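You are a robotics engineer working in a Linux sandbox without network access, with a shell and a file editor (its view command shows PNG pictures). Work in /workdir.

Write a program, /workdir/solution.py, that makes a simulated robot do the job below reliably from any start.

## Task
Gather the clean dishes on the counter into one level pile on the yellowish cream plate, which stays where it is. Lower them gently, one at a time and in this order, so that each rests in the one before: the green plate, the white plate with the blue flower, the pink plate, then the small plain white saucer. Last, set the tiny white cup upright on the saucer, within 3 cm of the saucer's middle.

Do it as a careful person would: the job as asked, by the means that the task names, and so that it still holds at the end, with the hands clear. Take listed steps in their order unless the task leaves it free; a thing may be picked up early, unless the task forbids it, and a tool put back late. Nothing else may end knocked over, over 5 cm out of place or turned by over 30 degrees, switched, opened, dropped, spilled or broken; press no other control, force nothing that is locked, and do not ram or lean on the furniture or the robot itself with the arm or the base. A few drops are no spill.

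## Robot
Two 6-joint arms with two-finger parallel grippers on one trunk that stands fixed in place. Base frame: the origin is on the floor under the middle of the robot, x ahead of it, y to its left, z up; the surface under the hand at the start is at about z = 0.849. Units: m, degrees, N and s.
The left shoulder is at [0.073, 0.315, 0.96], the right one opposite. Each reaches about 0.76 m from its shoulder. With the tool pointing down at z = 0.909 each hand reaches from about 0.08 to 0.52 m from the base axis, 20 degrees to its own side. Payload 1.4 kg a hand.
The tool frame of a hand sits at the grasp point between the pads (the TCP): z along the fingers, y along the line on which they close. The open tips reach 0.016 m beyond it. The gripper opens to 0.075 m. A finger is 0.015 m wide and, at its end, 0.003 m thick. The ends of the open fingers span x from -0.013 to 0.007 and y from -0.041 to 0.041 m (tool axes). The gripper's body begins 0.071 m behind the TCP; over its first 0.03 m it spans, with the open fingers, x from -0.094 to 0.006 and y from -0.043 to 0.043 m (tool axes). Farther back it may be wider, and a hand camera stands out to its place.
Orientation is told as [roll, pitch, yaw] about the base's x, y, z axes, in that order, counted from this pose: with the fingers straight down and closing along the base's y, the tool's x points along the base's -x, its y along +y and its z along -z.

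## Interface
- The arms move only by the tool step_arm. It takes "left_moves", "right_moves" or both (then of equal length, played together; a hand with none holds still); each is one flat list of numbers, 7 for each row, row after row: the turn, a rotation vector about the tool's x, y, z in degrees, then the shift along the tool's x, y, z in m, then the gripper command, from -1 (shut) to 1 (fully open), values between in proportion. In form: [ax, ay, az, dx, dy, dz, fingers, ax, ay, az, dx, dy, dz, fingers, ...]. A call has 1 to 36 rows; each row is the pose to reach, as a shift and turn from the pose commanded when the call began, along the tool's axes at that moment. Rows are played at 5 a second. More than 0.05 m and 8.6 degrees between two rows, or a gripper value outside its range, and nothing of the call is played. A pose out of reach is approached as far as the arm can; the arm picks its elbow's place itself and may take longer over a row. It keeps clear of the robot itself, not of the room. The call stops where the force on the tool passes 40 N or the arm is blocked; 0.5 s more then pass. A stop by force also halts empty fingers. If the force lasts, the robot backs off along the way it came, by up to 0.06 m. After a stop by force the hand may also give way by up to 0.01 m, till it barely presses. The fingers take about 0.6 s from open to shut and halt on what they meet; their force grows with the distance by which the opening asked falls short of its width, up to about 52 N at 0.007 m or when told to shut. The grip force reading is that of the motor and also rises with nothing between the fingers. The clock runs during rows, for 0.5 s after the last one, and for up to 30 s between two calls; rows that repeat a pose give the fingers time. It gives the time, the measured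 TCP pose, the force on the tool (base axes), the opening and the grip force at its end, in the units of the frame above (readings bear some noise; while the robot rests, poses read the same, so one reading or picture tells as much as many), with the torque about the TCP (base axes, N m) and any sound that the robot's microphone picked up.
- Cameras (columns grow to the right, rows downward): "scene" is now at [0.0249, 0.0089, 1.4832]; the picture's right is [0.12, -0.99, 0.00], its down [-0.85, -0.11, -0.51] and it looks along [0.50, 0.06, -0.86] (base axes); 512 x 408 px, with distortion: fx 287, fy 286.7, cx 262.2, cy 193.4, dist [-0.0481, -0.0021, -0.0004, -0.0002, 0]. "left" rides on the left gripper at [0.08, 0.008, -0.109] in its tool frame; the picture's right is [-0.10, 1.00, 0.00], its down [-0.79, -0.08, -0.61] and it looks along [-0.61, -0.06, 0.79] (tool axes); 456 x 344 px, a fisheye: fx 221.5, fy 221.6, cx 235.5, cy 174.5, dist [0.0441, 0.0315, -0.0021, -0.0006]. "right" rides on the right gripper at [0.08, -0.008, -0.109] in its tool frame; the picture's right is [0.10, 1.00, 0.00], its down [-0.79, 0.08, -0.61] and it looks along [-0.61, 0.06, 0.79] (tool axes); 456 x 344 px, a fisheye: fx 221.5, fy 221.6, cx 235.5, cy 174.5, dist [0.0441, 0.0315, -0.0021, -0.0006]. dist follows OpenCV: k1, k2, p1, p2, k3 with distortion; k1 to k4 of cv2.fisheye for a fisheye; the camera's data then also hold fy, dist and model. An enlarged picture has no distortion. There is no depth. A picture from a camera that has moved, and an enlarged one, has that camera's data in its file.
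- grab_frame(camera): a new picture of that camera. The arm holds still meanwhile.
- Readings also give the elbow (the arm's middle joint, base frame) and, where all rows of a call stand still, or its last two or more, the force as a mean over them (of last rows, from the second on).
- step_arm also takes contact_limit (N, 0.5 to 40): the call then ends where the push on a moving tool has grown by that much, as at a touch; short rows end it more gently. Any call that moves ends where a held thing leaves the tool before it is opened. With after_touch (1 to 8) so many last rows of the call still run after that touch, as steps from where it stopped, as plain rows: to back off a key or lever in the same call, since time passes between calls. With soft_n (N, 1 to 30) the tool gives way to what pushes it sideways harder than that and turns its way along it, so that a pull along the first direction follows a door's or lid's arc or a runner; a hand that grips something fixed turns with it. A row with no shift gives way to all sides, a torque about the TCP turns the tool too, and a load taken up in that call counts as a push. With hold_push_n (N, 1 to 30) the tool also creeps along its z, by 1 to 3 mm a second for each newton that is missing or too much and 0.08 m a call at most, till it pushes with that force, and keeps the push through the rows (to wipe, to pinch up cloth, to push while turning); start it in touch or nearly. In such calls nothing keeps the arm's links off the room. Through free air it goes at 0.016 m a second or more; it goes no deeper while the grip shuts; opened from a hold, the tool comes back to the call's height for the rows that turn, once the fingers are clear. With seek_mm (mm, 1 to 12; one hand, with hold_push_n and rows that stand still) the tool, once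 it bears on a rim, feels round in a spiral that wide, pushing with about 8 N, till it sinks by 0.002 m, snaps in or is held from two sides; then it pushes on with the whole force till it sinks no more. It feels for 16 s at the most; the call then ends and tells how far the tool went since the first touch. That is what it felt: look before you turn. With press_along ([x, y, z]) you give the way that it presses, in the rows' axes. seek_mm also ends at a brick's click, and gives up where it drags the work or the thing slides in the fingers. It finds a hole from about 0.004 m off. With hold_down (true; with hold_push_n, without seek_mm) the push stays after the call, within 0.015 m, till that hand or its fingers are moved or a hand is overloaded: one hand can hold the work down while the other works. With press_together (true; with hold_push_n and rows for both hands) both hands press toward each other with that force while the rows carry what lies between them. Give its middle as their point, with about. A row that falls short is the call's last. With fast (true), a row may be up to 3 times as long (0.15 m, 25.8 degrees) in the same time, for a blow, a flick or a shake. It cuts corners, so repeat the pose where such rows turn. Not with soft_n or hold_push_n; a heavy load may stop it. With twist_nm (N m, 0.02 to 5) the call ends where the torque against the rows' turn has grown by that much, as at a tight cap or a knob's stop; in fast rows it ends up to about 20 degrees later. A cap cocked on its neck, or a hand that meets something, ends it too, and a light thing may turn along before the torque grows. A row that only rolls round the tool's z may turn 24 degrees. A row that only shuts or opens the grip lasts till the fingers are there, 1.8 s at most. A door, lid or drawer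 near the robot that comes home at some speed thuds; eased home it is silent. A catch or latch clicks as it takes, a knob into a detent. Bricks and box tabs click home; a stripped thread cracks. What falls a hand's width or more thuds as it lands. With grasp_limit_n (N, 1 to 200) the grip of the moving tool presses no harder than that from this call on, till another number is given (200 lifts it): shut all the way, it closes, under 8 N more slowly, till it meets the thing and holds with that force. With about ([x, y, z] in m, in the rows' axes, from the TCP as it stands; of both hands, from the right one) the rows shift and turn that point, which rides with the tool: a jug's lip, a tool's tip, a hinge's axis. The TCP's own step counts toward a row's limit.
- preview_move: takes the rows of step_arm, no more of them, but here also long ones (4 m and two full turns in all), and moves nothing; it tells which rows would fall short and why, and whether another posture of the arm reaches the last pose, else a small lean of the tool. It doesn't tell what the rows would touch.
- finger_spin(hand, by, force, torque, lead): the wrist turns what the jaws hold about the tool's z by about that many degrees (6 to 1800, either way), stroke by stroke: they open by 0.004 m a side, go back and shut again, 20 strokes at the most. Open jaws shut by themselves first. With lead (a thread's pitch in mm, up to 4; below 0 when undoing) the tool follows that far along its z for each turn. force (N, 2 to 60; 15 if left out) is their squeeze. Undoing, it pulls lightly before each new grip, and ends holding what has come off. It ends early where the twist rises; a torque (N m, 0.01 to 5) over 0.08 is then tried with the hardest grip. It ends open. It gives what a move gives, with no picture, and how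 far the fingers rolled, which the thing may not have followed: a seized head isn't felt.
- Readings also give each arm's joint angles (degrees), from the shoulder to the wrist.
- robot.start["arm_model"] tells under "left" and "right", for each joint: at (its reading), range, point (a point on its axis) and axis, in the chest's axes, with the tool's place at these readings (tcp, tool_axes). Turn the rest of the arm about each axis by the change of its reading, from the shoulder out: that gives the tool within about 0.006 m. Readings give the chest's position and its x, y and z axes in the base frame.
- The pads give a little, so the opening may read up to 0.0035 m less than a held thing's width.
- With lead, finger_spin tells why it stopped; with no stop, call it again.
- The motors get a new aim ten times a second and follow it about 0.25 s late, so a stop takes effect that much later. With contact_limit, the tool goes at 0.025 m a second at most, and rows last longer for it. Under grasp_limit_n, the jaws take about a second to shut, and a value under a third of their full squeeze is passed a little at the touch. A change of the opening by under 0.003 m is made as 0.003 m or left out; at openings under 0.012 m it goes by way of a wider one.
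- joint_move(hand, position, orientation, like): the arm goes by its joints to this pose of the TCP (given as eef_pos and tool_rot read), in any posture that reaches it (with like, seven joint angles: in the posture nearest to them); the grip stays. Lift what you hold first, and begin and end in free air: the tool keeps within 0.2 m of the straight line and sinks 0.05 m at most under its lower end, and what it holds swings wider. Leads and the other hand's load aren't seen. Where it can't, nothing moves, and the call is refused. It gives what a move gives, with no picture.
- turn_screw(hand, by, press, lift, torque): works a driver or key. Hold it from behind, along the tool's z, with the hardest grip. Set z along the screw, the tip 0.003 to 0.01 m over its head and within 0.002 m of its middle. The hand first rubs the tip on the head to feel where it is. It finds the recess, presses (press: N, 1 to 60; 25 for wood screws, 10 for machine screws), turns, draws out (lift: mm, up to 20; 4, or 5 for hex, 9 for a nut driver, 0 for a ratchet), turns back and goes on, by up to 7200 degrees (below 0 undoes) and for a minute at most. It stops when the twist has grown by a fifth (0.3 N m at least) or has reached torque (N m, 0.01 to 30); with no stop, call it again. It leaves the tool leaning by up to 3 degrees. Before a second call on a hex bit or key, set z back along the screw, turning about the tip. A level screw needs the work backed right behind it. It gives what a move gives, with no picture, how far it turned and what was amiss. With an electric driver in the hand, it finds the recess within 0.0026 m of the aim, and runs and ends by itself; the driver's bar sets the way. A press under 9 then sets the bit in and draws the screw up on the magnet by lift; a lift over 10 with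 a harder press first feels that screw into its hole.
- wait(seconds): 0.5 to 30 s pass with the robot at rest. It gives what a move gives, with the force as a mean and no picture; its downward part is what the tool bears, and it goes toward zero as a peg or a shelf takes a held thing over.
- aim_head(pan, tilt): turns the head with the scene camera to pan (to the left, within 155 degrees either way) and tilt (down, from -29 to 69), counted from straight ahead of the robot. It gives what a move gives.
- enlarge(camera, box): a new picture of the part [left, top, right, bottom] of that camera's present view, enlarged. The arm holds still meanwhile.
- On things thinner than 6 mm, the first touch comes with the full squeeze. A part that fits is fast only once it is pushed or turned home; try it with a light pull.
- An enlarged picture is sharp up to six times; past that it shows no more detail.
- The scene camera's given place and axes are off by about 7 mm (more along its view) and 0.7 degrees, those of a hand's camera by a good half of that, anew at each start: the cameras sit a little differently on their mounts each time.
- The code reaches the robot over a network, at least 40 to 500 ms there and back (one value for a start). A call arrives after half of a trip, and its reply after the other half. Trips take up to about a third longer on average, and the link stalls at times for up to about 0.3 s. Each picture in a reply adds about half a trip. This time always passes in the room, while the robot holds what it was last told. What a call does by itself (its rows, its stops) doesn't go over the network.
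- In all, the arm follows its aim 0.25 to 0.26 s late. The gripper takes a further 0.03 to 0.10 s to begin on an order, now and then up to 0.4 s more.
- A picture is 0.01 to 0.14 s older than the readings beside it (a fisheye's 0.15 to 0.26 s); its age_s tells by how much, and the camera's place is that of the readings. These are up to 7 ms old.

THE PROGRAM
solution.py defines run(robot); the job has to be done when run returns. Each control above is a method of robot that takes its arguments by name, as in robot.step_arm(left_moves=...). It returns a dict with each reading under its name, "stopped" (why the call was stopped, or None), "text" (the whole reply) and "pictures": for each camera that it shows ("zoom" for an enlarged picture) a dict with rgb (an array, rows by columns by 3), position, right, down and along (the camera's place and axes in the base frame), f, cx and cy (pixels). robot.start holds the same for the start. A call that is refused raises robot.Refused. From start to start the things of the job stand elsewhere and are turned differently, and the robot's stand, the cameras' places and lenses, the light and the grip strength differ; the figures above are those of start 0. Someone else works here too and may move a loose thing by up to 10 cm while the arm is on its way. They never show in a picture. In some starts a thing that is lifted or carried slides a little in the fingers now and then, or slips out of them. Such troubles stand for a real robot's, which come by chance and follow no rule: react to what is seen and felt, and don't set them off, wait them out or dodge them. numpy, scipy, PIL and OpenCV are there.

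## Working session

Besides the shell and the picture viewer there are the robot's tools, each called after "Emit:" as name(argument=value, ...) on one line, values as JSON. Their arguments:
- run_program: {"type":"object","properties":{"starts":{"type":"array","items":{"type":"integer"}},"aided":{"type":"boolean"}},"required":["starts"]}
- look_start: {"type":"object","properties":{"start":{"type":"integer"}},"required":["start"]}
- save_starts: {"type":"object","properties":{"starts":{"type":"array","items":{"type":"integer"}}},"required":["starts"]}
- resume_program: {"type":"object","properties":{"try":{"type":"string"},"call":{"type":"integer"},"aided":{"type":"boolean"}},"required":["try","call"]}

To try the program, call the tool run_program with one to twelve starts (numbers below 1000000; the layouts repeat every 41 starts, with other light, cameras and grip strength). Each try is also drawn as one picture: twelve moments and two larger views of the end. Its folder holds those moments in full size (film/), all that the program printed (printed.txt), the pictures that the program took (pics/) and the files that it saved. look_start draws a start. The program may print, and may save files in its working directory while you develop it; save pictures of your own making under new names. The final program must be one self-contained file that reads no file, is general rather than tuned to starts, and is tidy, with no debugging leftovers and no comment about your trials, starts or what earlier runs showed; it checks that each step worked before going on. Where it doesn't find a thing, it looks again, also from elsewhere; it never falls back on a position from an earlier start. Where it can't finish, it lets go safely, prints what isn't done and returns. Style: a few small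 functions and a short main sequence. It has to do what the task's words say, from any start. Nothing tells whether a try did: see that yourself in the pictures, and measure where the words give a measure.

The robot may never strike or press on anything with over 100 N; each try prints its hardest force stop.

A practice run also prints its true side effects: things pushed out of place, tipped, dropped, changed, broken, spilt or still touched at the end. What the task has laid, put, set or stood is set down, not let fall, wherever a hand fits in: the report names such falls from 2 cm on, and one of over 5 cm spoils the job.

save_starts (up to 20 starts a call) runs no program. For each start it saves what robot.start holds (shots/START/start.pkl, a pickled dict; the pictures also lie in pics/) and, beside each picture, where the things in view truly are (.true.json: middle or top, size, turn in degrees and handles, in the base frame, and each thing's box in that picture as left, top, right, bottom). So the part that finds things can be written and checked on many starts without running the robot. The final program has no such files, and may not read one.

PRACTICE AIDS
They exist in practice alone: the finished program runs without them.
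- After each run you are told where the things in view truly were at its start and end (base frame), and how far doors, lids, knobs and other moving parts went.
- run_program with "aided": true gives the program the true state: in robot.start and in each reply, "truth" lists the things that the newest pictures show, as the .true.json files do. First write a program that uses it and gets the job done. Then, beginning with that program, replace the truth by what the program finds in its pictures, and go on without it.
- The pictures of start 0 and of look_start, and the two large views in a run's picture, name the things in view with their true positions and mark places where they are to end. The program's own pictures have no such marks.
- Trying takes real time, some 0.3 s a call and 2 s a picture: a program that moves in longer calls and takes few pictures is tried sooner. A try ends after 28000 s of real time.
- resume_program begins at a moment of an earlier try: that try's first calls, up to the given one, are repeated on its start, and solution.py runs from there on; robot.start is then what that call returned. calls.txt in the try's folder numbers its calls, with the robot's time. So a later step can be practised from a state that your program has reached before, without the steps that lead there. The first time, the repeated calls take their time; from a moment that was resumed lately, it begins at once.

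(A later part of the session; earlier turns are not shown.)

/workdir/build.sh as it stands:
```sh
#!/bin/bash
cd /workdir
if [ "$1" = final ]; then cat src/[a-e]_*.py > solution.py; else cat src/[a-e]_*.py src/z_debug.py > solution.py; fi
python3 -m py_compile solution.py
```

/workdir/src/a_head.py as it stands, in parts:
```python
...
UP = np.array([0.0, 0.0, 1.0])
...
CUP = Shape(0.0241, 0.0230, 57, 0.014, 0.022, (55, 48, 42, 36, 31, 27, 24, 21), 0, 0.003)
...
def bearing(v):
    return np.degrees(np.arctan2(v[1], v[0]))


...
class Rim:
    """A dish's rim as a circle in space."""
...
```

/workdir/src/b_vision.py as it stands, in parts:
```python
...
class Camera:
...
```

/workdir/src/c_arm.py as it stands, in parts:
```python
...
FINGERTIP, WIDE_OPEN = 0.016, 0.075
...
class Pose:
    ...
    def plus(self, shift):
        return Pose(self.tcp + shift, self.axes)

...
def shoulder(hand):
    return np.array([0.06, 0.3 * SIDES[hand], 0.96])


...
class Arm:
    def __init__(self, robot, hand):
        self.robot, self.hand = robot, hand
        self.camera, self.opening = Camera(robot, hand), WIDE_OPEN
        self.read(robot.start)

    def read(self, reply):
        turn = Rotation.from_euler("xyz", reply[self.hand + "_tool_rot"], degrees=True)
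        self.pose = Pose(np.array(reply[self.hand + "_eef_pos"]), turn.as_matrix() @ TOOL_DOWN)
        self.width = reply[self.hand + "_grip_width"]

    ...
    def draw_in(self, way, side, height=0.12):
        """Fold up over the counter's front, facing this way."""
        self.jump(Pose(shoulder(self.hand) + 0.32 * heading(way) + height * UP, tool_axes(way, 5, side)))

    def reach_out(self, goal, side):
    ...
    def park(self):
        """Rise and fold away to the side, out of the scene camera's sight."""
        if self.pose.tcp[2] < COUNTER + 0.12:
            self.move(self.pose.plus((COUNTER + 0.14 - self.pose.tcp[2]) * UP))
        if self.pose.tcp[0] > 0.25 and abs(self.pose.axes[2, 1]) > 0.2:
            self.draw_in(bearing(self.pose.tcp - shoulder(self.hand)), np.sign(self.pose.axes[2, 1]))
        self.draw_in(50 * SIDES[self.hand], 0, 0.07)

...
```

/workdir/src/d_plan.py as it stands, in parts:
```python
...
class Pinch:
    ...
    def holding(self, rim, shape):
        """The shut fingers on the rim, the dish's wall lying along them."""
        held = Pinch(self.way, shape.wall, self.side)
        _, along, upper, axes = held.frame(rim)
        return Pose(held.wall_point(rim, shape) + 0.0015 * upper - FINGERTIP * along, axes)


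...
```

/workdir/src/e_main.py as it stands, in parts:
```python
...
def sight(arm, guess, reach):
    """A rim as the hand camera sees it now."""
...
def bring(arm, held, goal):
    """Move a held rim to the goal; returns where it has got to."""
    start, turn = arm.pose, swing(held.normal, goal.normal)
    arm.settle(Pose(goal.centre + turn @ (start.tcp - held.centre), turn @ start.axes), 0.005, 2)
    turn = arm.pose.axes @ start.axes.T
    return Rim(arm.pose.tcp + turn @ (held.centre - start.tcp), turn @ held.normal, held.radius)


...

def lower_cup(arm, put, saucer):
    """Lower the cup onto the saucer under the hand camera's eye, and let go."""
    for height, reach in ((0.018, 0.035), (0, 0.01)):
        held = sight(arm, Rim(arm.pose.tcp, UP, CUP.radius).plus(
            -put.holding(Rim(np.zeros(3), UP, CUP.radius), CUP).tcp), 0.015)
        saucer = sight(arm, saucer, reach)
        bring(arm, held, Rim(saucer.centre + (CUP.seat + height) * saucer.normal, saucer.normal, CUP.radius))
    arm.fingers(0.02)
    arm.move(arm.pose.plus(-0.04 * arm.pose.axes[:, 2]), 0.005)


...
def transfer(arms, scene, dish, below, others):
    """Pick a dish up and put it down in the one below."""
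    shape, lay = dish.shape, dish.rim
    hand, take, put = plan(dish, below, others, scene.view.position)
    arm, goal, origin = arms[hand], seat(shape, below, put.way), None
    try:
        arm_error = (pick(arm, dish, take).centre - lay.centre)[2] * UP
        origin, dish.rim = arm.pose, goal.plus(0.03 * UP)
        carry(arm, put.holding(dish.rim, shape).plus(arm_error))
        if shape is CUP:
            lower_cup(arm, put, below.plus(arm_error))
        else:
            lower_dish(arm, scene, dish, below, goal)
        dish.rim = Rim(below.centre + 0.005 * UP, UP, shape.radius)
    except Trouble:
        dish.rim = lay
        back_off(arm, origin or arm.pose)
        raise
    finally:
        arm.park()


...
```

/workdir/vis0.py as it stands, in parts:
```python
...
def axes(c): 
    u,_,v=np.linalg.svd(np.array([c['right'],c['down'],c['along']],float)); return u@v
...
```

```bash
    cam = 'S' if view.position[2] > 1.3 else 'H'
    if out is None:
        print('   #%d %s r%.0f %s NONE near %s best %.2f %s  T: %s' % (len(LOG) - 1, kind, rim.radius * 1000, cam, (rim.centre * 1000).round(), seen, more, _tell(rim.centre, 0.12))); return
    LOG[-1]['out'] = (out.centre, out.normal, out.radius)
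    print('   #%d %s r%.0f %s at %s n %s d %s seen %.2f %s  T: %s' % (len(LOG) - 1, kind, rim.radius * 1000, cam, (out.centre * 1000).round(1), np.degrees(out.normal[:2]).round(1), ((out.centre - rim.centre) * 1000).round(1), seen, more, _tell(out.centre)))
_find = find_rim
def find_rim(view, guess, reach, tint=None):
    STATE['fits'] = []
    out = _find(view, guess, reach, tint)
    fits = STATE.pop('fits')
    top = max(fits, key=lambda f: f[1])
    seen = top[1] if out is None else [s for r, s in fits if r is out][0]
    more = 'x%d' % len(fits) + ('' if tint is None else ' dt %.3f' % np.linalg.norm(view.tint(out or top[0]) - tint))
    _log(view, guess, out, seen, (reach, tint), 'find', more)
    return out
def _wrap(name):
    f = globals().get(name)
    if f is None: return
    def g(*a, **k):
        STATE['step'] = name
        print('%s %s  [call %d, t %.0f]' % (name, ' '.join(x.name for x in a if isinstance(x, Dish)), STATE['n'], STATE['t']))
        r = f(*a, **k)
        if name == 'plan': print('   ', r)
        if name == 'shortfall': print('    SHIFT', (r * 1000).round(1))
        return r
    globals()[name] = g
for _n in ('plan', 'pick', 'carry', 'lower_dish', 'lower_cup', 'back_off', 'slide', 'shortfall', 'stack', 'set_aside'): _wrap(_n)
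_settle = Arm.settle
def _s(self, goal, *a, **k):
    _settle(self, goal, *a, **k)
    print('      %s at %s err %s pitch %.1f w %.4f' % (self.hand, (self.pose.tcp * 1000).round(1), ((self.pose.tcp - goal.tcp) * 1000).round(1), -np.degrees(np.arcsin(self.pose.axes[2, 2])), self.width))
Arm.settle = _s
_follow = Arm.follow
def _f(self, steps):
    grip = steps[-1][1] != self.opening
    if PEEK and grip: _peek(self, 'before fingers')
    _follow(self, steps)
    if grip: print('      fingers %.3f -> %.4f at %s [call %d]' % (self.opening, self.width, (self.pose.tcp * 1000).round(1), STATE['n']))
    if PEEK and grip: _peek(self, 'after fingers')
Arm.follow = _f
def _peek(arm, tag):
    v = View(arm.robot.grab_frame(camera=arm.hand)['pictures'][arm.hand], arm.camera.mount)
    LOG.append(dict(pic=v.data, pos=v.position, axes=v.axes, step=tag, truth=STATE['truth']))
    print('   #%d peek %s T: %s' % (len(LOG) - 1, tag, _tell(arm.pose.tcp, 0.14)))
_cs = mount_error
def mount_error(shots):
    r = _cs(shots); print('mount', (r * 1000).round(1), [(_cs([s]) * 1000).round(1) for s in shots]); return r
_cal = Scene.calibrated
def _c(self, dishes):
    r = _cal(self, dishes); print('scene mount', (self.mount * 1000).round(1), 'turn', Rotation.from_matrix(self.turn).as_rotvec(degrees=True).round(2), 'tints', [d.tint.round(2).tolist() for d in r]); return r
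Scene.calibrated = _c
_run = run
def run(robot):
    global PEEK
    PEEK = 'truth' in robot.start
    try: _run(Spy(robot))
    except Exception: traceback.print_exc(file=__import__('sys').stdout)
    finally:
        done = {}
        for e in LOG:
            p = e['pic']
            if id(p) not in done: done[id(p)] = (p, dict({k: v for k, v in p.items() if k != 'rgb'}, png=cv2.imencode('.png', p['rgb'])[1]))
            e['pic'] = done[id(p)][1]
        pickle.dump(LOG, open('log.pkl', 'wb'))
E
python3 - <<'E'
s=open('/workdir/showl.py').read()
s=s.replace("v.position=np.array(e['pos'])","v.position=np.array(e['pos']); v.axes=e.get('axes',v.axes)")
open('/workdir/showl.py','w').write(s)
E
sed -i 's/plan(D\[k\],pile/plan(D[k],pile/' t_plan.py; ./build.sh && python3 t_plan.py "range(41)"
```

```text
 0 l-1   15/27> -40 e1.0,1.0 h0.00 | r-1   25/27>  55 e1.0,1.0 h0.12 | l-1  -50/27> -40 e1.0,1.0 h0.00 | l-1    0/33> -50 e1.0,1.0 h0.00 | l+1  -20/55> -20 e1.0,1.0 h0.58 3s
 2 l-1   10/27> -25 e1.0,1.0 h0.08 | l-1  -30/27> -35 e1.0,1.0 h0.04 | l-1  -50/27> -45 e1.0,1.0 h0.00 | l+1   -5/33> -20 e1.0,1.0 h0.17 | l+1  -25/21> -20 e1.0,1.0 h0.62 3s
 3 l-1  -10/27> -45 e1.0,1.0 h0.00 | r+1   20/27>  45 e1.0,1.0 h0.08 | r+1   10/27>  45 e1.0,1.0 h0.08 | l-1   10/33> -55 e1.0,1.0 h0.00 | l-1  -45/55> -20 e1.0,1.0 h0.67 3s
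 4 r-1   60/27>  60 e1.0,1.0 h0.08 | l+1  -50/27>  -5 e1.0,1.0 h0.12 | l-1  -55/27> -45 e1.0,1.0 h0.00 | l-1    5/33> -30 e1.0,1.0 h0.12 | l-1  -10/36> -15 e1.0,1.0 h0.79 3s
 5 l-1   -5/27> -25 e1.0,1.0 h0.12 | l+1  -45/27> -40 e1.0,1.0 h0.08 | r+1    0/27>  35 e1.0,1.0 h0.12 | l-1    0/33> -25 e1.0,1.0 h0.17 | r+1   20/48>  35 e1.0,1.0 h1.00 3s
 6 l-1   -5/27> -25 e1.0,1.0 h0.08 | r+1   20/27>  40 e1.0,1.0 h0.12 | r+1    0/27>  45 e1.0,1.0 h0.12 | l-1    0/33> -20 e1.0,1.0 h0.17 | r-1   20/42>  50 e1.0,1.0 h1.00 3s
 7 l-1  -10/27> -50 e1.0,1.0 h0.00 | r-1   -5/27>  60 e1.0,1.0 h0.08 | r+1    0/27>  45 e1.0,1.0 h0.08 | l-1    0/33> -55 e1.0,1.0 h0.00 | r-1   30/48>  55 e1.0,1.0 h0.96 3s
 8 l-1   -5/27> -50 e1.0,1.0 h0.00 | r+1   35/27>  45 e1.0,1.0 h0.12 | r+1    5/27>  45 e1.0,1.0 h0.12 | l-1  -20/33> -20 e1.0,1.0 h0.17 | r+1   15/21>  40 e1.0,1.0 h1.00 3s
10 l-1   20/27> -35 e1.0,1.0 h0.00 | l-1  -25/27> -35 e1.0,1.0 h0.00 | l-1  -50/27> -50 e1.0,1.0 h0.00 | l-1    5/33> -40 e1.0,1.0 h0.00 | l+1  -15/31> -10 e1.0,1.0 h0.62 3s
11 l-1    5/27> -55 e1.0,1.0 h0.00 | r+1   50/27>  45 e1.0,1.0 h0.08 | r+1    0/27>  45 e1.0,1.0 h0.08 | l-1  -10/33> -30 e1.0,1.0 h0.12 | r+1   10/55>  40 e1.0,1.0 h1.00 3s
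12 l-1    0/27> -50 e1.0,1.0 h0.04 | r-1  -10/27>  45 e1.0,1.0 h0.08 | r+1    0/27>  45 e1.0,1.0 h0.08 | l-1  -10/33> -35 e1.0,1.0 h0.12 | r+1   20/42>  40 e1.0,1.0 h0.83 3s
13 l-1    0/27> -45 e1.0,1.0 h0.00 | r-1   10/27>  60 e1.0,1.0 h0.08 | l-1  -55/27> -45 e1.0,1.0 h0.00 | l-1   10/33> -55 e1.0,1.0 h0.00 | r-1   25/27>  55 e1.0,1.0 h1.00 3s
14 l-1   -5/27> -45 e1.0,1.0 h0.00 | r-1    5/27>  60 e1.0,1.0 h0.08 | l-1  -55/27> -45 e1.0,1.0 h0.00 | l-1    0/33> -55 e1.0,1.0 h0.00 | l+1  -30/27> -30 e1.0,1.0 h0.54 3s
15 r-1   65/27>  45 e1.0,1.0 h0.08 | r-1   -5/27>  45 e1.0,1.0 h0.08 | r+1    0/27>  45 e1.0,1.0 h0.08 | l-1  -10/33> -30 e1.0,1.0 h0.17 | r+1   15/31>  35 e1.0,1.0 h1.00 3s
16 l-1   10/27> -25 e1.0,1.0 h0.08 | l-1  -40/27> -50 e1.0,1.0 h0.00 | l-1  -55/27> -50 e1.0,1.0 h0.00 | l-1  -15/33> -10 e1.0,1.0 h0.21 | l-1  -10/24> -10 e1.0,1.0 h0.92 3s
17 l+1    5/27> -20 e1.0,1.0 h0.12 | r+1   25/27>  40 e1.0,1.0 h0.12 | r+1    5/27>  40 e1.0,1.0 h0.12 | l-1  -15/33> -20 e1.0,1.0 h0.17 | r-1   30/24>  45 e1.0,1.0 h1.00 3s
18 l-1  -15/27> -20 e1.0,1.0 h0.12 | l+1  -50/27> -30 e1.0,1.0 h0.12 | r-1   -5/27>  55 e1.0,1.0 h0.08 | l-1   -5/33> -20 e1.0,1.0 h0.17 | l+1  -35/48> -30 e1.0,1.0 h0.62 3s
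19 l-1  -10/27> -45 e1.0,1.0 h0.00 | r+1   50/27>  50 e1.0,1.0 h0.12 | l-1  -50/27> -45 e1.0,1.0 h0.00 | l-1    5/33> -55 e1.0,1.0 h0.00 | l+1  -20/27> -25 e1.0,1.0 h0.58 3s
20 l-1   15/27> -25 e1.0,1.0 h0.08 | l-1  -20/27> -25 e1.0,1.0 h0.08 | l-1  -50/27> -45 e1.0,1.0 h0.00 | l-1   15/33>   0 e1.0,1.0 h0.21 | l-1   -5/42>  -5 e1.0,1.0 h1.00 3s
21 l-1    0/27> -35 e1.0,1.0 h0.04 | r-1   35/27>  50 e1.0,1.0 h0.12 | l-1  -50/27> -45 e1.0,1.0 h0.00 | l-1   -5/33> -10 e1.0,1.0 h0.21 | l+1  -20/55> -20 e1.0,1.0 h0.67 3s
22 r-1   55/27>  30 e1.0,1.0 h0.08 | l+1  -50/27> -45 e1.0,1.0 h0.08 | r+1  -10/27>  40 e1.0,1.0 h0.08 | l+1  -20/33> -45 e1.0,1.0 h0.12 | r+1   10/48>  30 e1.0,1.0 h0.79 3s
23 l-1  -10/27> -50 e1.0,1.0 h0.00 | r+1   45/27>  45 e1.0,1.0 h0.08 | r+1    5/27>  45 e1.0,1.0 h0.08 | l-1    5/33> -55 e1.0,1.0 h0.00 | l-1  -20/55> -20 e1.0,1.0 h0.67 3s
24 l-1   15/27> -30 e1.0,1.0 h0.08 | l+1  -45/27> -10 e1.0,1.0 h0.12 | l-1  -60/27> -50 e1.0,1.0 h0.00 | l-1    5/33> -20 e1.0,1.0 h0.17 | l-1  -15/48> -15 e1.0,1.0 h0.83 3s
25 l-1   -5/27> -45 e1.0,1.0 h0.00 | r+1   60/27>  60 e1.0,1.0 h0.08 | l-1  -50/27> -45 e1.0,1.0 h0.00 | l-1   10/33> -55 e1.0,1.0 h0.00 | l-1  -25/55> -15 e1.0,1.0 h0.71 3s
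26 l-1  -10/27> -20 e1.0,1.0 h0.12 | r-1   25/27>  45 e1.0,1.0 h0.12 | l-1  -55/27> -55 e1.0,1.0 h0.00 | l+1    0/33> -30 e1.0,1.0 h0.17 | l-1  -35/31> -15 e0.8,1.0 h1.00 3s
27 l-1   20/27> -25 e1.0,1.0 h0.08 | l-1  -40/27> -25 e1.0,1.0 h0.08 | r+1    0/27>  35 e1.0,1.0 h0.12 | l-1  -35/33> -55 e1.0,1.0 h0.00 | r+1   15/21>  40 e1.0,1.0 h1.00 3s
28 r-1   55/27>  50 e1.0,1.0 h0.08 | r-1  -10/27>  50 e1.0,1.0 h0.08 | r+1    5/27>  45 e1.0,1.0 h0.08 | l+1  -15/33> -45 e1.0,1.0 h0.12 | r+1   15/55>  40 e1.0,1.0 h0.75 3s
29 r-1   60/27>  40 e1.0,1.0 h0.08 | r+1   20/27>  25 e1.0,1.0 h0.12 | r+1  -20/27>  25 e1.0,1.0 h0.12 | l+1  -20/33> -40 e1.0,1.0 h0.17 | r+1    5/42>  25 e1.0,1.0 h0.88 3s
30 l-1    0/27> -15 e1.0,1.0 h0.12 | l+1  -45/27> -25 e1.0,1.0 h0.12 | l+1  -55/27> -25 e1.0,1.0 h0.12 | l-1    0/33> -15 e1.0,1.0 h0.21 | l+1  -30/48> -25 e1.0,1.0 h0.67 3s
31 l-1    5/27> -50 e1.0,1.0 h0.00 | r-1   10/27>  60 e1.0,1.0 h0.08 | l-1  -50/27> -45 e1.0,1.0 h0.00 | l-1   10/33> -45 e1.0,1.0 h0.04 | l-1  -10/42> -15 e1.0,1.0 h0.71 3s
32 l-1    0/27>  -5 e1.0,1.0 h0.12 | l+1  -50/27> -20 e1.0,1.0 h0.12 | l+1  -50/27> -20 e1.0,1.0 h0.12 | l-1   10/33> -10 e1.0,1.0 h0.21 | l+1  -25/55> -25 e1.0,1.0 h0.62 3s
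33 l-1    0/27> -40 e1.0,1.0 h0.08 | r+1   35/27>  45 e1.0,1.0 h0.08 | r+1   -5/27>  40 e1.0,1.0 h0.12 | l-1  -25/33> -25 e1.0,1.0 h0.17 | r+1   15/31>  40 e1.0,1.0 h1.00 3s
34 l-1   30/27> -35 e1.0,1.0 h0.00 | l-1  -10/27> -35 e1.0,1.0 h0.00 | l-1  -50/27> -50 e1.0,1.0 h0.00 | l-1    0/33> -40 e1.0,1.0 h0.00 | l+1  -15/42>  -5 e1.0,1.0 h0.71 3s
35 l-1    5/27> -15 e1.0,1.0 h0.12 | l+1  -35/27> -15 e1.0,1.0 h0.12 | l-1  -50/27> -50 e1.0,1.0 h0.00 | l-1    0/33> -10 e1.0,1.0 h0.21 | l-1  -50/42> -10 e1.0,1.0 h0.92 3s
36 r-1   55/27>  55 e1.0,1.0 h0.08 | r-1    0/27>  55 e1.0,1.0 h0.08 | r+1    0/27>  45 e1.0,1.0 h0.08 | l-1  -20/33> -40 e1.0,1.0 h0.08 | l-1  -25/55> -25 e1.0,1.0 h0.67 3s
38 l-1  -15/27> -45 e1.0,1.0 h0.00 | r-1   10/27>  45 e1.0,1.0 h0.08 | r+1   15/27>  45 e1.0,1.0 h0.08 | l-1  -25/33> -55 e1.0,1.0 h0.00 | l-1  -20/42> -20 e1.0,1.0 h0.71 3s
39 l-1   15/27> -35 e1.0,1.0 h0.04 | r+1   40/27>  40 e1.0,1.0 h0.12 | l-1  -50/27> -50 e1.0,1.0 h0.00 | l+1  -15/33> -30 e1.0,1.0 h0.12 | r-1   30/48>  50 e1.0,1.0 h1.00 3s
```

```bash
cd /workdir && python3 - <<'E'
s=open('src/e_main.py').read()
s=s.replace('''def lower_cup(arm, put, saucer):''','''def lower_cup(arm, held, saucer):''')
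s=s.replace('''        held = sight(arm, Rim(arm.pose.tcp, UP, CUP.radius).plus(
            -put.holding(Rim(np.zeros(3), UP, CUP.radius), CUP).tcp), 0.015)
        saucer = sight(arm, saucer, reach)
        bring(arm, held, Rim(saucer.centre + (CUP.seat + height) * saucer.normal, saucer.normal, CUP.radius))
''','''        held, saucer = sight(arm, held, 0.015), sight(arm, saucer, reach)
        goal = Rim(saucer.centre + (CUP.seat + height) * saucer.normal, saucer.normal, CUP.radius)
        held = bring(arm, held, goal)
''')
s=s.replace("lower_cup(arm, put, below.plus(arm_error))","lower_cup(arm, dish.rim.plus(arm_error), below.plus(arm_error))")
open('src/e_main.py','w').write(s)
s=open('src/c_arm.py').read()
s=s.replace("self.camera, self.opening = Camera(robot, hand), WIDE_OPEN","self.camera, self.opening, self.side = Camera(robot, hand), WIDE_OPEN, 0")
s=s.replace('''        """Fold up over the counter's front, facing this way."""
''','''        """Fold up over the counter's front, facing this way."""
        self.side = side
''')
s=s.replace('''        if self.pose.tcp[0] > 0.25 and abs(self.pose.axes[2, 1]) > 0.2:
            self.draw_in(bearing(self.pose.tcp - shoulder(self.hand)), np.sign(self.pose.axes[2, 1]))
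''','''        if self.side:
            self.draw_in(bearing(self.pose.tcp - shoulder(self.hand)), self.side)
''')
open('src/c_arm.py','w').write(s)
E
./build.sh
```

```text
(no output)
```

Emit:
run_program(starts=[0,2,3,5], aided=true)

```text
start 0: the program ran to its end; ended at 467 s after 437 calls; force stops 0; side effects: none; picture: runs/009_start0/film.png
truly, at the start (base frame, m): melamine plate middle [0.425, 0.537, 0.861], turned 153.0 degrees; melamine plate middle [0.432, 0.204, 0.861], turned 114.0 degrees; melamine plate middle [0.499, -0.057, 0.861], turned -173.0 degrees; melamine plate middle [0.478, -0.288, 0.861], turned 1.0 degrees; lime saucer middle [0.68, 0.337, 0.861], turned 51.0 degrees; custard cup middle [0.675, 0.131, 0.861], turned -172.0 degrees; hot water pot switch middle [0.605, -0.492, 0.879], turned to -10.0 degrees (shut -10.0, open 10.0)
truly, at the end (base frame, m): melamine plate middle [0.431, 0.207, 0.866], turned 104.0 degrees; melamine plate middle [0.433, 0.204, 0.861], turned 114.0 degrees; melamine plate middle [0.543, -0.025, 0.861], turned -167.0 degrees; melamine plate middle [0.478, -0.288, 0.861], turned 1.0 degrees; lime saucer middle [0.68, 0.337, 0.861], turned 51.0 degrees; custard cup middle [0.675, 0.131, 0.861], turned -172.0 degrees; water jug middle [0.461, -0.714, 0.934], turned 140.0 degrees; hot water pot switch middle [0.605, -0.492, 0.879], turned to -10.0 degrees (shut -10.0, open 10.0); mango piece middle [0.444, -0.884, 0.865], turned -90.0 degrees; mango piece middle [0.476, -0.884, 0.865], turned -76.0 degrees; mango dish middle [0.46, -0.9, 0.862], turned -90.0 degrees; hot water pot middle [0.68, -0.51, 0.974], turned -90.0 degrees; mango piece middle [0.444, -0.916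, 0.865], turned -83.0 degrees; hot water pot lid middle [0.709, -0.51, 1.115], turned to -0.0 degrees (shut 0.0, open 80.0)
truly, parts that move: hot water pot switch turns from -10 (shut) to 10 (open) degrees: -10 at the start, -10 to -10 on the way, -10 at the end; hot water pot lid turns from 0 (shut) to 80 (open) degrees: -0 at the start, -0 to -0 on the way, -0 at the end
gers T: mel 542 -27 861 t1
The white plate: the pile is not where it was
   #111 find r97 S at [ 484.6 -286.5  870.8] n [ 0.  -0.2] d [-0. -0. -0.] seen 0.80 x1 dt 0.004  T: mel 478 -288 861 t0
   #112 find r72 S at [681.7 338.7 874.6] n [0.2 0.1] d [-0.1 -0.   0.1] seen 1.00 x1 dt 0.014  T: lim 680 337 861 t0
   #113 find r24 S at [677.8 132.9 874.8] n [0.3 0.1] d [ 0.1  0.  -0.1] seen 0.95 x1 dt 0.009  T: cus 675 131 861 t0
shortfall white plate green plate  [call 398, t 415]
   #114 find r97 S at [546.2 -25.6 871.4] n [ 0.1 -0.1] d [ 0.5  5.5 -0. ] seen 0.92 x1 dt 0.013  T: mel 541 -27 861 t0
   #115 find r97 S at [435.8 208.7 874.1] n [-0.7 -1.7] d [ 0.7  0.4 -0.5] seen 0.89 x1 dt 0.008  T: mel 431 207 866 t1 | mel 433 204 861 t0
    SHIFT [-110.4  234.3    0. ]
plan white plate  [call 402, t 415]
    ('right', Pinch(way=35, pitch=27, side=-1), Pinch(way=55, pitch=23, side=-1))
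pick white plate  [call 402, t 415]
   #116 find r97 H at [541.3 -22.2 889.5] n [-1.5 -2.9] d [-4.9  3.4 18.1] seen 0.91 x1  T: mel 541 -27 861 t0
      right at [433.7 -98.7 892.8] err [ 0.8 -0.4  0. ] pitch 23.9 w 0.0295
   #117 find r97 H at [538.  -20.3 888.3] n [-1.2 -2.9] d [-3.3  1.9 -1.2] seen 0.89 x1  T: mel 541 -27 861 t0
      right at [430.9 -95.8 891. ] err [-0.4  1.6 -1.2] pitch 24.5 w 0.0295
      right at [468.3 -72.7 886.4] err [ 1.1 -0.6 -2.7] pitch 24.4 w 0.0295
   #118 peek before fingers T: mel 541 -27 861 t0
      fingers 0.000 -> 0.0025 at [467.5 -73.5 883.1] [call 416]
   #119 peek after fingers T: mel 542 -24 863 t2
carry   [call 417, t 435]
      right at [466.3 -73.8 940.2] err [-1.2 -0.3 -1.1] pitch 26.0 w 0.0025
      right at [383.1 134.2 941.9] err [0.5 1.5 0.6] pitch 29.1 w 0.0025
lower_dish white plate  [call 422, t 445]
   #120 fit r97 S at [437.8 210.6 874.3] n [-3.4 -2.6] d [1.9 1.9 0.3] seen 0.20   T: mel 436 200 910 t7 | mel 431 207 866 t1 | mel 433 204 861 t0
back_off   [call 423, t 445]
carry   [call 423, t 445]
      right at [383.3 134.  960.6] err [ 0.2 -0.2 -1.3] pitch 29.5 w 0.0025
      right at [466.7 -73.2 935.4] err [-0.8  0.3  2.3] pitch 25.1 w 0.0025
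      right at [469.2 -74.  883.9] err [ 1.7 -0.5  0.8] pitch 24.8 w 0.0025
   #121 peek before fingers T: mel 544 -24 863 t2
      fingers 0.020 -> 0.0205 at [470.6 -72.6 888.4] [call 432]
   #122 peek after fingers T: mel 544 -25 861 t0
The white plate: the pile is not where it was
Not piled: white plate, pink plate, saucer, cup (the white plate does not rest in the green plate).

start 2: the program ran to its end; ended at 212 s after 267 calls; force stops 0; side effects: none; picture: runs/009_start2/film.png
truly, at the start (base frame, m): melamine plate middle [0.458, 0.503, 0.861], turned 29.0 degrees; melamine plate middle [0.489, 0.208, 0.861], turned -5.0 degrees; melamine plate middle [0.484, -0.05, 0.861], turned 18.0 degrees; melamine plate middle [0.529, -0.296, 0.861], turned 177.0 degrees; lime saucer middle [0.694, 0.43, 0.861], turned -1.0 degrees; custard cup middle [0.792, 0.035, 0.861], turned -67.0 degrees; hot water pot switch middle [0.655, -0.492, 0.879], turned to -10.0 degrees (shut -10.0, open 10.0); hot water pot middle [0.73, -0.51, 0.974], turned -90.0 degrees; water jug middle [0.511, -0.714, 0.934], turned 140.0 degrees
truly, at the end (base frame, m): melamine plate middle [0.488, 0.21, 0.866], turned -5.0 degrees; melamine plate middle [0.489, 0.208, 0.861], turned -5.0 degrees; melamine plate middle [0.487, 0.211, 0.871], turned 28.0 degrees; melamine plate middle [0.487, 0.208, 0.876], turned -175.0 degrees; lime saucer middle [0.491, 0.207, 0.881], turned -16.0 degrees; custard cup middle [0.817, -0.012, 0.861], turned -71.0 degrees; water jug middle [0.511, -0.714, 0.934], turned 140.0 degrees; hot water pot switch middle [0.655, -0.492, 0.879], turned to -10.0 degrees (shut -10.0, open 10.0); mango piece middle [0.494,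 -0.884, 0.865], turned -90.0 degrees
truly, parts that move: hot water pot switch turns from -10 (shut) to 10 (open) degrees: -10 at the start, -10 to -10 on the way, -10 at the end; hot water pot lid turns from 0 (shut) to 80 (open) degrees: -0 at the start, -0 to -0 on the way, -0 at the end; hot water pump plate slides from 0 (shut) to 22 (open) mm: -0 at the start, -0 to -0 on the way, -0 at the end; narrow cupboard door turns from 0 (shut) to 105 (open) degrees: 0 at the start, 0 to 0 on the way, 0 at the end
 dt 0.013  T: lim 491 207 881 t1 | mel 487 208 876 t1 | mel 487 211 871 t2 | mel 488 210 866 t1 | mel 489 208 861 t0
    SHIFT [-321.4  221.8    0. ]
plan cup  [call 247, t 201]
The cup: no hand reaches it
shortfall cup saucer  [call 247, t 201]
   #89 find r24 S at [815.4 -19.5 875.6] n [ 0.4 -0. ] d [ 0.1 -0.  -0.1] seen 0.91 x1 dt 0.008  T: cus 817 -12 861 t0
   #90 find r72 S at [493.9 202.3 892.4] n [ 1.2 -0.6] d [ 0.  0. -0.] seen 1.00 x1 dt 0.012  T: lim 491 207 881 t1 | mel 487 208 876 t1 | mel 487 211 871 t2 | mel 488 210 866 t1 | mel 489 208 861 t0
    SHIFT [-321.5  221.8    0. ]
plan cup  [call 251, t 201]
The cup: no hand reaches it
shortfall cup saucer  [call 251, t 201]
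   #91 find r24 S at [815.  -19.5 875.9] n [ 0.4 -0.1] d [-0.4  0.   0.3] seen 0.92 x1 dt 0.007  T: cus 817 -12 861 t0
   #92 find r72 S at [493.9 202.3 892.4] n [ 1.3 -0.6] d [-0. -0.  0.] seen 0.99 x1 dt 0.013  T: lim 491 207 881 t1 | mel 487 208 876 t1 | mel 487 211 871 t2 | mel 488 210 866 t1 | mel 489 208 861 t0
    SHIFT [-321.1  221.8    0. ]
plan cup  [call 255, t 201]
The cup: no hand reaches it
shortfall cup saucer  [call 255, t 201]
   #93 find r24 S at [815.  -19.5 875.9] n [ 0.4 -0.1] d [-0.  0.  0.] seen 0.92 x1 dt 0.008  T: cus 817 -12 861 t0
   #94 find r72 S at [494.  202.3 892.4] n [ 1.2 -0.6] d [ 0.1  0.  -0.1] seen 0.99 x1 dt 0.013  T: lim 491 207 881 t1 | mel 487 208 876 t1 | mel 487 211 871 t2 | mel 488 210 866 t1 | mel 489 208 861 t0
    SHIFT [-321.   221.8    0. ]
plan cup  [call 259, t 201]
The cup: no hand reaches it
shortfall cup saucer  [call 259, t 201]
   #95 find r24 S at [814.8 -19.5 876.1] n [ 0.5 -0.1] d [-0.2  0.   0.1] seen 0.91 x1 dt 0.007  T: cus 817 -12 861 t0
   #96 find r72 S at [493.9 202.3 892.4] n [ 1.2 -0.6] d [-0. -0.  0.] seen 0.99 x1 dt 0.012  T: lim 491 207 881 t1 | mel 487 208 876 t1 | mel 487 211 871 t2 | mel 488 210 866 t1 | mel 489 208 861 t0
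    SHIFT [-320.9  221.8    0. ]
plan cup  [call 263, t 201]
The cup: no hand reaches it
shortfall cup saucer  [call 263, t 201]
   #97 find r24 S at [815.3 -19.5 875.7] n [ 0.4 -0.1] d [ 0.5 -0.  -0.4] seen 0.92 x1 dt 0.006  T: cus 817 -12 861 t0
   #98 find r72 S at [493.9 202.3 892.5] n [ 1.2 -0.6] d [-0.  0.  0.] seen 0.99 x1 dt 0.013  T: lim 491 207 881 t1 | mel 487 208 876 t1 | mel 487 211 871 t2 | mel 488 210 866 t1 | mel 489 208 861 t0
    SHIFT [-321.4  221.8    0. ]
plan cup  [call 267, t 201]
The cup: no hand reaches it
Not piled: cup (the cup does not rest in the saucer).

start 3: the program ran to its end; ended at 220 s after 268 calls; force stops 0; side effects: none; picture: runs/009_start3/film.png
truly, at the start (base frame, m): melamine plate middle [0.46, 0.4, 0.861], turned 0.0 degrees; melamine plate middle [0.416, 0.136, 0.861], turned 13.0 degrees; melamine plate middle [0.545, -0.123, 0.861], turned -83.0 degrees; melamine plate middle [0.532, -0.345, 0.861], turned 0.0 degrees; lime saucer middle [0.663, 0.373, 0.861], turned 97.0 degrees; custard cup middle [0.586, 0.127, 0.861], turned -4.0 degrees; hot water pot switch middle [0.605, -0.542, 0.879], turned to -10.0 degrees (shut -10.0, open 10.0); hot water pot middle [0.68, -0.56, 0.974], turned -90.0 degrees
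truly, at the end (base frame, m): melamine plate middle [0.414, 0.137, 0.866], turned -30.0 degrees; melamine plate middle [0.416, 0.136, 0.861], turned 13.0 degrees; melamine plate middle [0.419, 0.136, 0.871], turned -53.0 degrees; melamine plate middle [0.418, 0.14, 0.877], turned 38.0 degrees; lime saucer middle [0.421, 0.139, 0.882], turned 60.0 degrees; custard cup middle [0.423, 0.137, 0.886], turned 31.0 degrees; water jug middle [0.461, -0.764, 0.934], turned 140.0 degrees; hot water pot switch middle [0.605, -0.542, 0.879], turned to -10.0 degrees (shut -10.0, open 10.0); hot water pot middle [0.68, -0.56, 0.974], turned -90.0 degrees
truly, parts that move: hot water pot switch turns from -10 (shut) to 10 (open) degrees: -10 at the start, -10 to -10 on the way, -10 at the end; hot water pot lid turns from 0 (shut) to 80 (open) degrees: -0 at the start, -0 to -0 on the way, -0 at the end; hot water pump plate slides from 0 (shut) to 22 (open) mm: -0 at the start, -0 to -0 on the way, -0 at the end; narrow cupboard door turns from 0 (shut) to 105 (open) degrees: 0 at the start, 0 to 0 on the way, 0 at the end
2 x1  T: cus 586 127 861 t0
      left at [558.3 158.7 902.5] err [-0.1  0.2 -1. ] pitch 54.0 w 0.0216
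      left at [572.5 141.1 875. ] err [ 0.9 -0.8  0.6] pitch 53.5 w 0.0216
   #83 peek before fingers T: cus 586 127 861 t0
      fingers 0.000 -> 0.0056 at [573.8 141.1 873.8] [call 241]
   #84 peek after fingers T: cus 591 124 864 t8
carry   [call 242, t 196]
      left at [574.4 141.3 924.5] err [ 0.6  0.2 -0.5] pitch 53.9 w 0.0056
      left at [402.  141.7 924. ] err [-1.4  0.3 -1. ] pitch 57.1 w 0.0056
lower_cup   [call 247, t 204]
   #85 find r24 H at [423.4 137.6 923.9] n [-3.   4.1] d [-4.3  5.1 -1.6] seen 0.74 x1  T: cus 426 138 916 t5 | lim 421 139 882 t1 | mel 418 140 877 t1 | mel 419 136 871 t1 | mel 414 137 866 t1 | mel 416 136 861 t0
   #86 find r72 H at [419.6 137.4 888.9] n [-0.1  0. ] d [-8.2  4.8 -3.6] seen 0.71 x1  T: cus 426 138 916 t5 | lim 421 139 882 t1 | mel 418 140 877 t1 | mel 419 136 871 t1 | mel 414 137 866 t1 | mel 416 136 861 t0
      left at [397.5 142.  909. ] err [-0.6  0.6 -2.4] pitch 61.2 w 0.0056
   #87 find r24 H at [418.9 137.6 907.3] n [ 0.2 -0.2] d [ 0.  -0.3 -0.2] seen 0.74 x1  T: cus 421 139 899 t2 | lim 421 139 882 t1 | mel 418 140 877 t1 | mel 419 136 871 t1 | mel 414 137 866 t1 | mel 416 136 861 t0
   #88 find r72 H at [419.7 137.7 888.6] n [0.1 0.1] d [ 0.1  0.4 -0.3] seen 0.82 x1  T: cus 421 139 899 t2 | lim 421 139 882 t1 | mel 418 140 877 t1 | mel 419 136 871 t1 | mel 414 137 866 t1 | mel 416 136 861 t0
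      left at [400.6 141.1 895.2] err [ 2.3 -1.   1.9] pitch 60.5 w 0.0056
   #89 peek before fingers T: cus 423 137 886 t2 | lim 421 139 882 t1 | mel 418 140 877 t1 | mel 419 136 871 t1 | mel 414 137 866 t1 | mel 416 136 861 t0
      fingers 0.020 -> 0.0196 at [400.4 140.9 894.5] [call 259]
   #90 peek after fingers T: cus 424 137 886 t1 | lim 421 139 882 t1 | mel 418 140 877 t1 | mel 419 136 871 t1 | mel 414 137 866 t1 | mel 416 136 861 t0
shortfall cup saucer  [call 264, t 219]
   #91 find r24 S at [430.8 129.7 896.5] n [ 0.2 -1. ] d [ 3.  -2.9 -1.5] seen 0.92 x1 dt 0.032  T: cus 423 137 886 t1 | lim 421 139 882 t1 | mel 418 140 877 t1 | mel 419 136 871 t1 | mel 414 137 866 t1 | mel 416 136 861 t0
   #92 find r72 S at [428.  132.5 892.7] n [-0.4 -1.1] d [ 0.2 -0.  -0.3] seen 0.97 x1 dt 0.015  T: cus 423 137 886 t1 | lim 421 139 882 t1 | mel 418 140 877 t1 | mel 419 136 871 t1 | mel 414 137 866 t1 | mel 416 136 861 t0
    SHIFT [-2.8  2.9 -0. ]
Done: the dishes are piled and the cup stands on the saucer.

start 5: the program ran to its end; ended at 237 s after 265 calls; force stops 0; side effects: none; picture: runs/009_start5/film.png
truly, at the start (base frame, m): melamine plate middle [0.48, 0.415, 0.861], turned -139.0 degrees; melamine plate middle [0.474, 0.071, 0.861], turned 94.0 degrees; melamine plate middle [0.508, -0.18, 0.861], turned -96.0 degrees; melamine plate middle [0.499, -0.419, 0.861], turned -171.0 degrees; lime saucer middle [0.722, 0.252, 0.861], turned -13.0 degrees; custard cup middle [0.683, -0.045, 0.861], turned -98.0 degrees; hot water pot switch middle [0.605, -0.642, 0.879], turned to -10.0 degrees (shut -10.0, open 10.0); drainer cover middle [0.589, 0.828, 1.071], turned to -0.0 degrees (shut 0.0, open 112.0)
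truly, at the end (base frame, m): melamine plate middle [0.474, 0.071, 0.866], turned -164.0 degrees; melamine plate middle [0.475, 0.071, 0.861], turned 94.0 degrees; melamine plate middle [0.475, 0.073, 0.871], turned -78.0 degrees; melamine plate middle [0.477, 0.071, 0.877], turned -141.0 degrees; lime saucer middle [0.478, 0.069, 0.882], turned -38.0 degrees; custard cup middle [0.478, 0.069, 0.885], turned -94.0 degrees; hot water pot switch middle [0.605, -0.642, 0.879], turned to -10.0 degrees (shut -10.0, open 10.0); water jug middle [0.461, -0.864, 0.934], turned 140.0 degrees; drainer cover middle [0.589, 0.828, 1.071], turned to -0.0 degrees (shut 0.0, open 112.0)
truly, parts that move: hot water pot switch turns from -10 (shut) to 10 (open) degrees: -10 at the start, -10 to -10 on the way, -10 at the end; drainer cover turns from 0 (shut) to 112 (open) degrees: -0 at the start, -0 to -0 on the way, -0 at the end; hot water pot lid turns from 0 (shut) to 80 (open) degrees: -0 at the start, -0 to -0 on the way, -0 at the end; hot water pump plate slides from 0 (shut) to 22 (open) mm: -0 at the start, -0 to -0 on the way, -0 at the end
 [0.1 0.6] d [ 0.9 -0.9 -0.1] seen 0.95 x1  T: cus 683 -45 861 t0
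      right at [641.3 -59.6 898.2] err [-1.4 -0.3 -3.6] pitch 48.3 w 0.0225
      right at [665.  -52.2 874.2] err [-0.4 -0.9 -0.9] pitch 48.0 w 0.0225
   #83 peek before fingers T: cus 683 -45 861 t0
      fingers 0.000 -> 0.0051 at [665.2 -52.1 874.4] [call 238]
   #84 peek after fingers T: cus 689 -45 866 t18
carry   [call 239, t 210]
      right at [665.4 -52.3 922.1] err [ 0.2 -0.2 -1.9] pitch 48.5 w 0.0051
      right at [456.4  68.6 923. ] err [-1.5 -1.1 -1. ] pitch 57.1 w 0.0051
lower_cup   [call 244, t 219]
   #85 find r24 H at [479.   82.6 920.5] n [  0.7 -10.5] d [-0.1 -2.  -4. ] seen 0.85 x1  T: cus 476 80 907 t11 | lim 478 69 882 t1 | mel 477 71 877 t1 | mel 475 73 871 t1 | mel 474 71 866 t0 | mel 475 71 861 t0
   #86 find r72 H at [480.8  72.9 893.9] n [-1.8  0. ] d [  1.7 -11.6   2.5] seen 0.85 x1  T: cus 476 80 907 t11 | lim 478 69 882 t1 | mel 477 71 877 t1 | mel 475 73 871 t1 | mel 474 71 866 t0 | mel 475 71 861 t0
      right at [458.   60.4 923.7] err [0.6 0.7 4.8] pitch 59.2 w 0.0051
   #87 find r24 H at [479.9  73.4 920. ] n [-1.7 -0.2] d [-0.9 -0.2  0.1] seen 0.84 x1  T: cus 478 70 906 t1 | lim 478 69 882 t1 | mel 477 71 877 t1 | mel 475 73 871 t1 | mel 474 71 866 t0 | mel 475 71 861 t0
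   #88 find r72 H at [480.9  72.2 894.2] n [-1.8  0.2] d [ 0.  -0.7  0.3] seen 0.82 x1  T: cus 478 70 905 t1 | lim 478 69 882 t1 | mel 477 71 877 t1 | mel 475 73 871 t1 | mel 474 71 866 t0 | mel 475 71 861 t0
      right at [460.5  60.5 903.3] err [1.6 1.3 2.3] pitch 58.9 w 0.0051
   #89 peek before fingers T: cus 480 71 885 t2 | lim 478 69 882 t1 | mel 477 71 877 t1 | mel 475 73 871 t1 | mel 474 71 866 t0 | mel 475 71 861 t0
      fingers 0.020 -> 0.0201 at [460.6  60.5 903.1] [call 256]
   #90 peek after fingers T: cus 480 71 885 t1 | lim 478 69 882 t1 | mel 477 71 877 t1 | mel 475 73 871 t1 | mel 474 71 866 t0 | mel 475 71 861 t0
shortfall cup saucer  [call 261, t 236]
   #91 find r24 S at [479.8  84.7 896.4] n [-0.5 -0.1] d [ 0.8  0.1 -1.3] seen 0.91 x1 dt 0.015  T: cus 478 69 885 t1 | lim 478 69 882 t1 | mel 477 71 877 t1 | mel 475 73 871 t1 | mel 474 71 866 t0 | mel 475 71 861 t0
   #92 find r72 S at [479.2  84.7 892.5] n [-0.9 -0.2] d [ 0.1  0.1 -0.1] seen 0.96 x1 dt 0.018  T: cus 478 69 885 t1 | lim 478 69 882 t1 | mel 477 71 877 t1 | mel 475 73 871 t1 | mel 474 71 866 t0 | mel 475 71 861 t0
    SHIFT [-0.6 -0.  -0. ]
Done: the dishes are piled and the cup stands on the saucer.
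```

```bash
cd /workdir
grep -n "stack cup" -A32 runs/009_start2/printed.txt | cut -c1-200; grep -h " fit r" runs/009_start*/printed.txt | cut -c1-130; grep -h "^The\|STOPPED\|TEXT" runs/009_start*/printed.txt | sort | uniq -c
```

```text
163:stack cup saucer  [call 218, t 180]
164-shortfall cup saucer  [call 218, t 180]
165-   #79 find r24 S at [790.9  27.5 875.7] n [0.4 0. ] d [-0.9 -0.1  0.8] seen 0.93 x1 dt 0.008  T: cus 792 35 861 t0
166-   #80 find r72 S at [493.9 202.3 892.4] n [ 1.3 -0.6] d [-0.  -0.   0.1] seen 0.99 x1 dt 0.011  T: lim 491 207 881 t1 | mel 487 208 876 t1 | mel 487 211 871 t2 | mel 488 210 866 t1 | mel 489 208 
167-    SHIFT [-297.   174.8    0. ]
168-plan cup  [call 222, t 180]
169-    ('left', Pinch(way=-15, pitch=21, side=-1), Pinch(way=-10, pitch=57, side=-1))
170-pick cup  [call 222, t 180]
171-   #81 find r24 H at [800.2  20.9 910.5] n [15.3  1.7] d [ 9.2 -6.6 34.8] seen 1.00 x30  T: cus 817 -12 861 t0
172-      left at [736.7  38.5 911.3] err [ -7.3   0.4 -27. ] pitch 36.2 w 0.0224
173-   #82 find r24 H NONE near [800.  21. 910.] best 0.17 x1  T: cus 817 -12 861 t0
174-back_off   [call 232, t 192]
175-   #83 peek before fingers T: cus 817 -12 861 t0
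176-      fingers 0.020 -> 0.0196 at [739.   37.7 933. ] [call 234]
177-   #84 peek after fingers T: cus 817 -12 861 t0
178-The cup: a dish is not where it was
179-shortfall cup saucer  [call 239, t 201]
180-   #85 find r24 S at [815.3 -19.4 875.8] n [ 0.3 -0.1] d [ 24.4 -46.9   0.1] seen 0.93 x64 dt 0.008  T: cus 817 -12 861 t0
181-   #86 find r72 S at [493.9 202.3 892.5] n [ 1.2 -0.6] d [-0.  -0.   0.1] seen 0.99 x1 dt 0.010  T: lim 491 207 881 t1 | mel 487 208 876 t1 | mel 487 211 871 t2 | mel 488 210 866 t1 | mel 489 208 
182-    SHIFT [-321.4  221.7    0. ]
183-plan cup  [call 243, t 201]
184-The cup: no hand reaches it
185-shortfall cup saucer  [call 243, t 201]
186-   #87 find r24 S at [815.3 -19.5 875.7] n [ 0.4 -0.1] d [-0.  -0.1 -0.1] seen 0.92 x1 dt 0.006  T: cus 817 -12 861 t0
187-   #88 find r72 S at [493.9 202.3 892.5] n [ 1.3 -0.6] d [ 0.  0. -0.] seen 0.99 x1 dt 0.013  T: lim 491 207 881 t1 | mel 487 208 876 t1 | mel 487 211 871 t2 | mel 488 210 866 t1 | mel 489 208 861
188-    SHIFT [-321.4  221.8    0. ]
189-plan cup  [call 247, t 201]
190-The cup: no hand reaches it
191-shortfall cup saucer  [call 247, t 201]
192-   #89 find r24 S at [815.4 -19.5 875.6] n [ 0.4 -0. ] d [ 0.1 -0.  -0.1] seen 0.91 x1 dt 0.008  T: cus 817 -12 861 t0
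193-   #90 find r72 S at [493.9 202.3 892.4] n [ 1.2 -0.6] d [ 0.  0. -0.] seen 1.00 x1 dt 0.012  T: lim 491 207 881 t1 | mel 487 208 876 t1 | mel 487 211 871 t2 | mel 488 210 866 t1 | mel 489 208 861
194-    SHIFT [-321.5  221.8    0. ]
195-plan cup  [call 251, t 201]
   #16 fit r97 S at [435.9 205.1 867.5] n [1.5 0.8] d [-0.   0.1 -3.3] seen 0.49   T: mel 434 209 908 t1 | mel 432 204 861 t0
   #36 fit r97 S at [432.7 208.6 874.3] n [ 2.1 -0.9] d [-2.9 -0.   0. ] seen 0.19   T: mel 442 199 906 t6 | mel 431 207 866 t1 | 
   #48 fit r97 S at [433.8 209.9 874.9] n [ 0.6 -2.6] d [-1.7  1.4  0.6] seen 0.16   T: mel 440 200 903 t6 | mel 431 207 866 t1 | 
   #60 fit r97 S at [434.  209.2 873.5] n [3.2 3.6] d [-1.7  0.6 -0.6] seen 0.19   T: mel 442 202 906 t6 | mel 431 207 866 t1 | me
   #72 fit r97 S at [434.5 211.3 872.9] n [ 1.1 -4.7] d [-1.1  2.8 -1.4] seen 0.17   T: mel 439 200 906 t9 | mel 431 207 866 t1 | 
   #84 fit r97 S at [435.3 211.3 876.6] n [-2.4 -3.2] d [-0.3  2.7  2.5] seen 0.20   T: mel 439 201 905 t10 | mel 431 207 866 t1 |
   #96 fit r97 S at [434.6 207.9 879.8] n [-1.8  0.9] d [0.3 0.2 4. ] seen 0.24   T: mel 435 200 908 t8 | mel 431 207 866 t1 | mel
   #108 fit r97 S at [435.  208.  874.4] n [-0.2 -2.8] d [-0.1 -0.3 -0.2] seen 0.20   T: mel 439 201 908 t8 | mel 431 207 866 t1 |
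   #120 fit r97 S at [437.8 210.6 874.3] n [-3.4 -2.6] d [1.9 1.9 0.3] seen 0.20   T: mel 436 200 910 t7 | mel 431 207 866 t1 | me
   #16 fit r97 S at [490.6 203.3 870.4] n [1.1 0.2] d [-0.8  0.  -1.1] seen 0.40   T: mel 484 199 906 t2 | mel 489 208 861 t0
   #36 fit r97 S at [491.3 204.8 873.3] n [ 2.2 -0.4] d [-0.5 -0.4 -2.3] seen 0.44   T: mel 489 201 926 t4 | mel 489 210 866 t1 | 
   #54 fit r97 S at [489.4 204.8 882. ] n [ 1.5 -1.1] d [-0.8 -0.5  0.4] seen 0.57   T: mel 487 204 945 t4 | mel 488 210 871 t2 | 
   #70 fit r97 S at [492.9 203.2 880.8] n [1.6 0.6] d [ 2.5 -0.  -4.4] seen 0.51   T: lim 485 200 906 t6 | mel 487 208 876 t1 | me
   #16 fit r97 S at [422.8 129.2 868.4] n [1.  0.5] d [-0.5 -0.3 -1.6] seen 0.49   T: mel 427 138 911 t4 | mel 416 136 861 t0
   #36 fit r97 S at [426.9 132.1 876.3] n [-7.  -7.5] d [5.9 1.8 1.4] seen 0.43   T: mel 409 132 903 t5 | mel 413 137 866 t1 | mel
   #54 fit r97 S at [427.3 130.6 874.1] n [ 0.8 -0.1] d [ 1.8  1.2 -7.2] seen 0.41   T: mel 420 128 906 t3 | mel 419 136 872 t1 | 
   #70 fit r97 S at [423.3 132.4 887.9] n [-0.7 -2. ] d [-2.2 -1.6  3. ] seen 0.61   T: lim 425 137 910 t3 | mel 418 140 877 t1 | 
   #16 fit r97 S at [472.9  86.7 875. ] n [ 0.  -0.7] d [-2.3 -0.1  4.2] seen 0.48   T: mel 474 92 906 t6 | mel 474 71 861 t0
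   #36 fit r97 S at [474.7  87.2 877.7] n [-0.3 -1. ] d [-1.3  0.   2.5] seen 0.41   T: mel 468 84 911 t2 | mel 474 71 866 t0 | me
   #54 fit r97 S at [474.2  88.3 885.7] n [-0.3 -1.4] d [-2.8  0.8  4.1] seen 0.41   T: mel 468 86 904 t6 | mel 475 73 871 t1 | me
   #70 fit r97 S at [481.2  87.  881.4] n [-2.1  0.3] d [ 4.6  1.2 -7. ] seen 0.57   T: lim 474 92 915 t2 | mel 477 71 877 t1 | me
      1 The cup: a dish is not where it was
      7 The cup: no hand reaches it
      8 The white plate: the pile is not where it was
```

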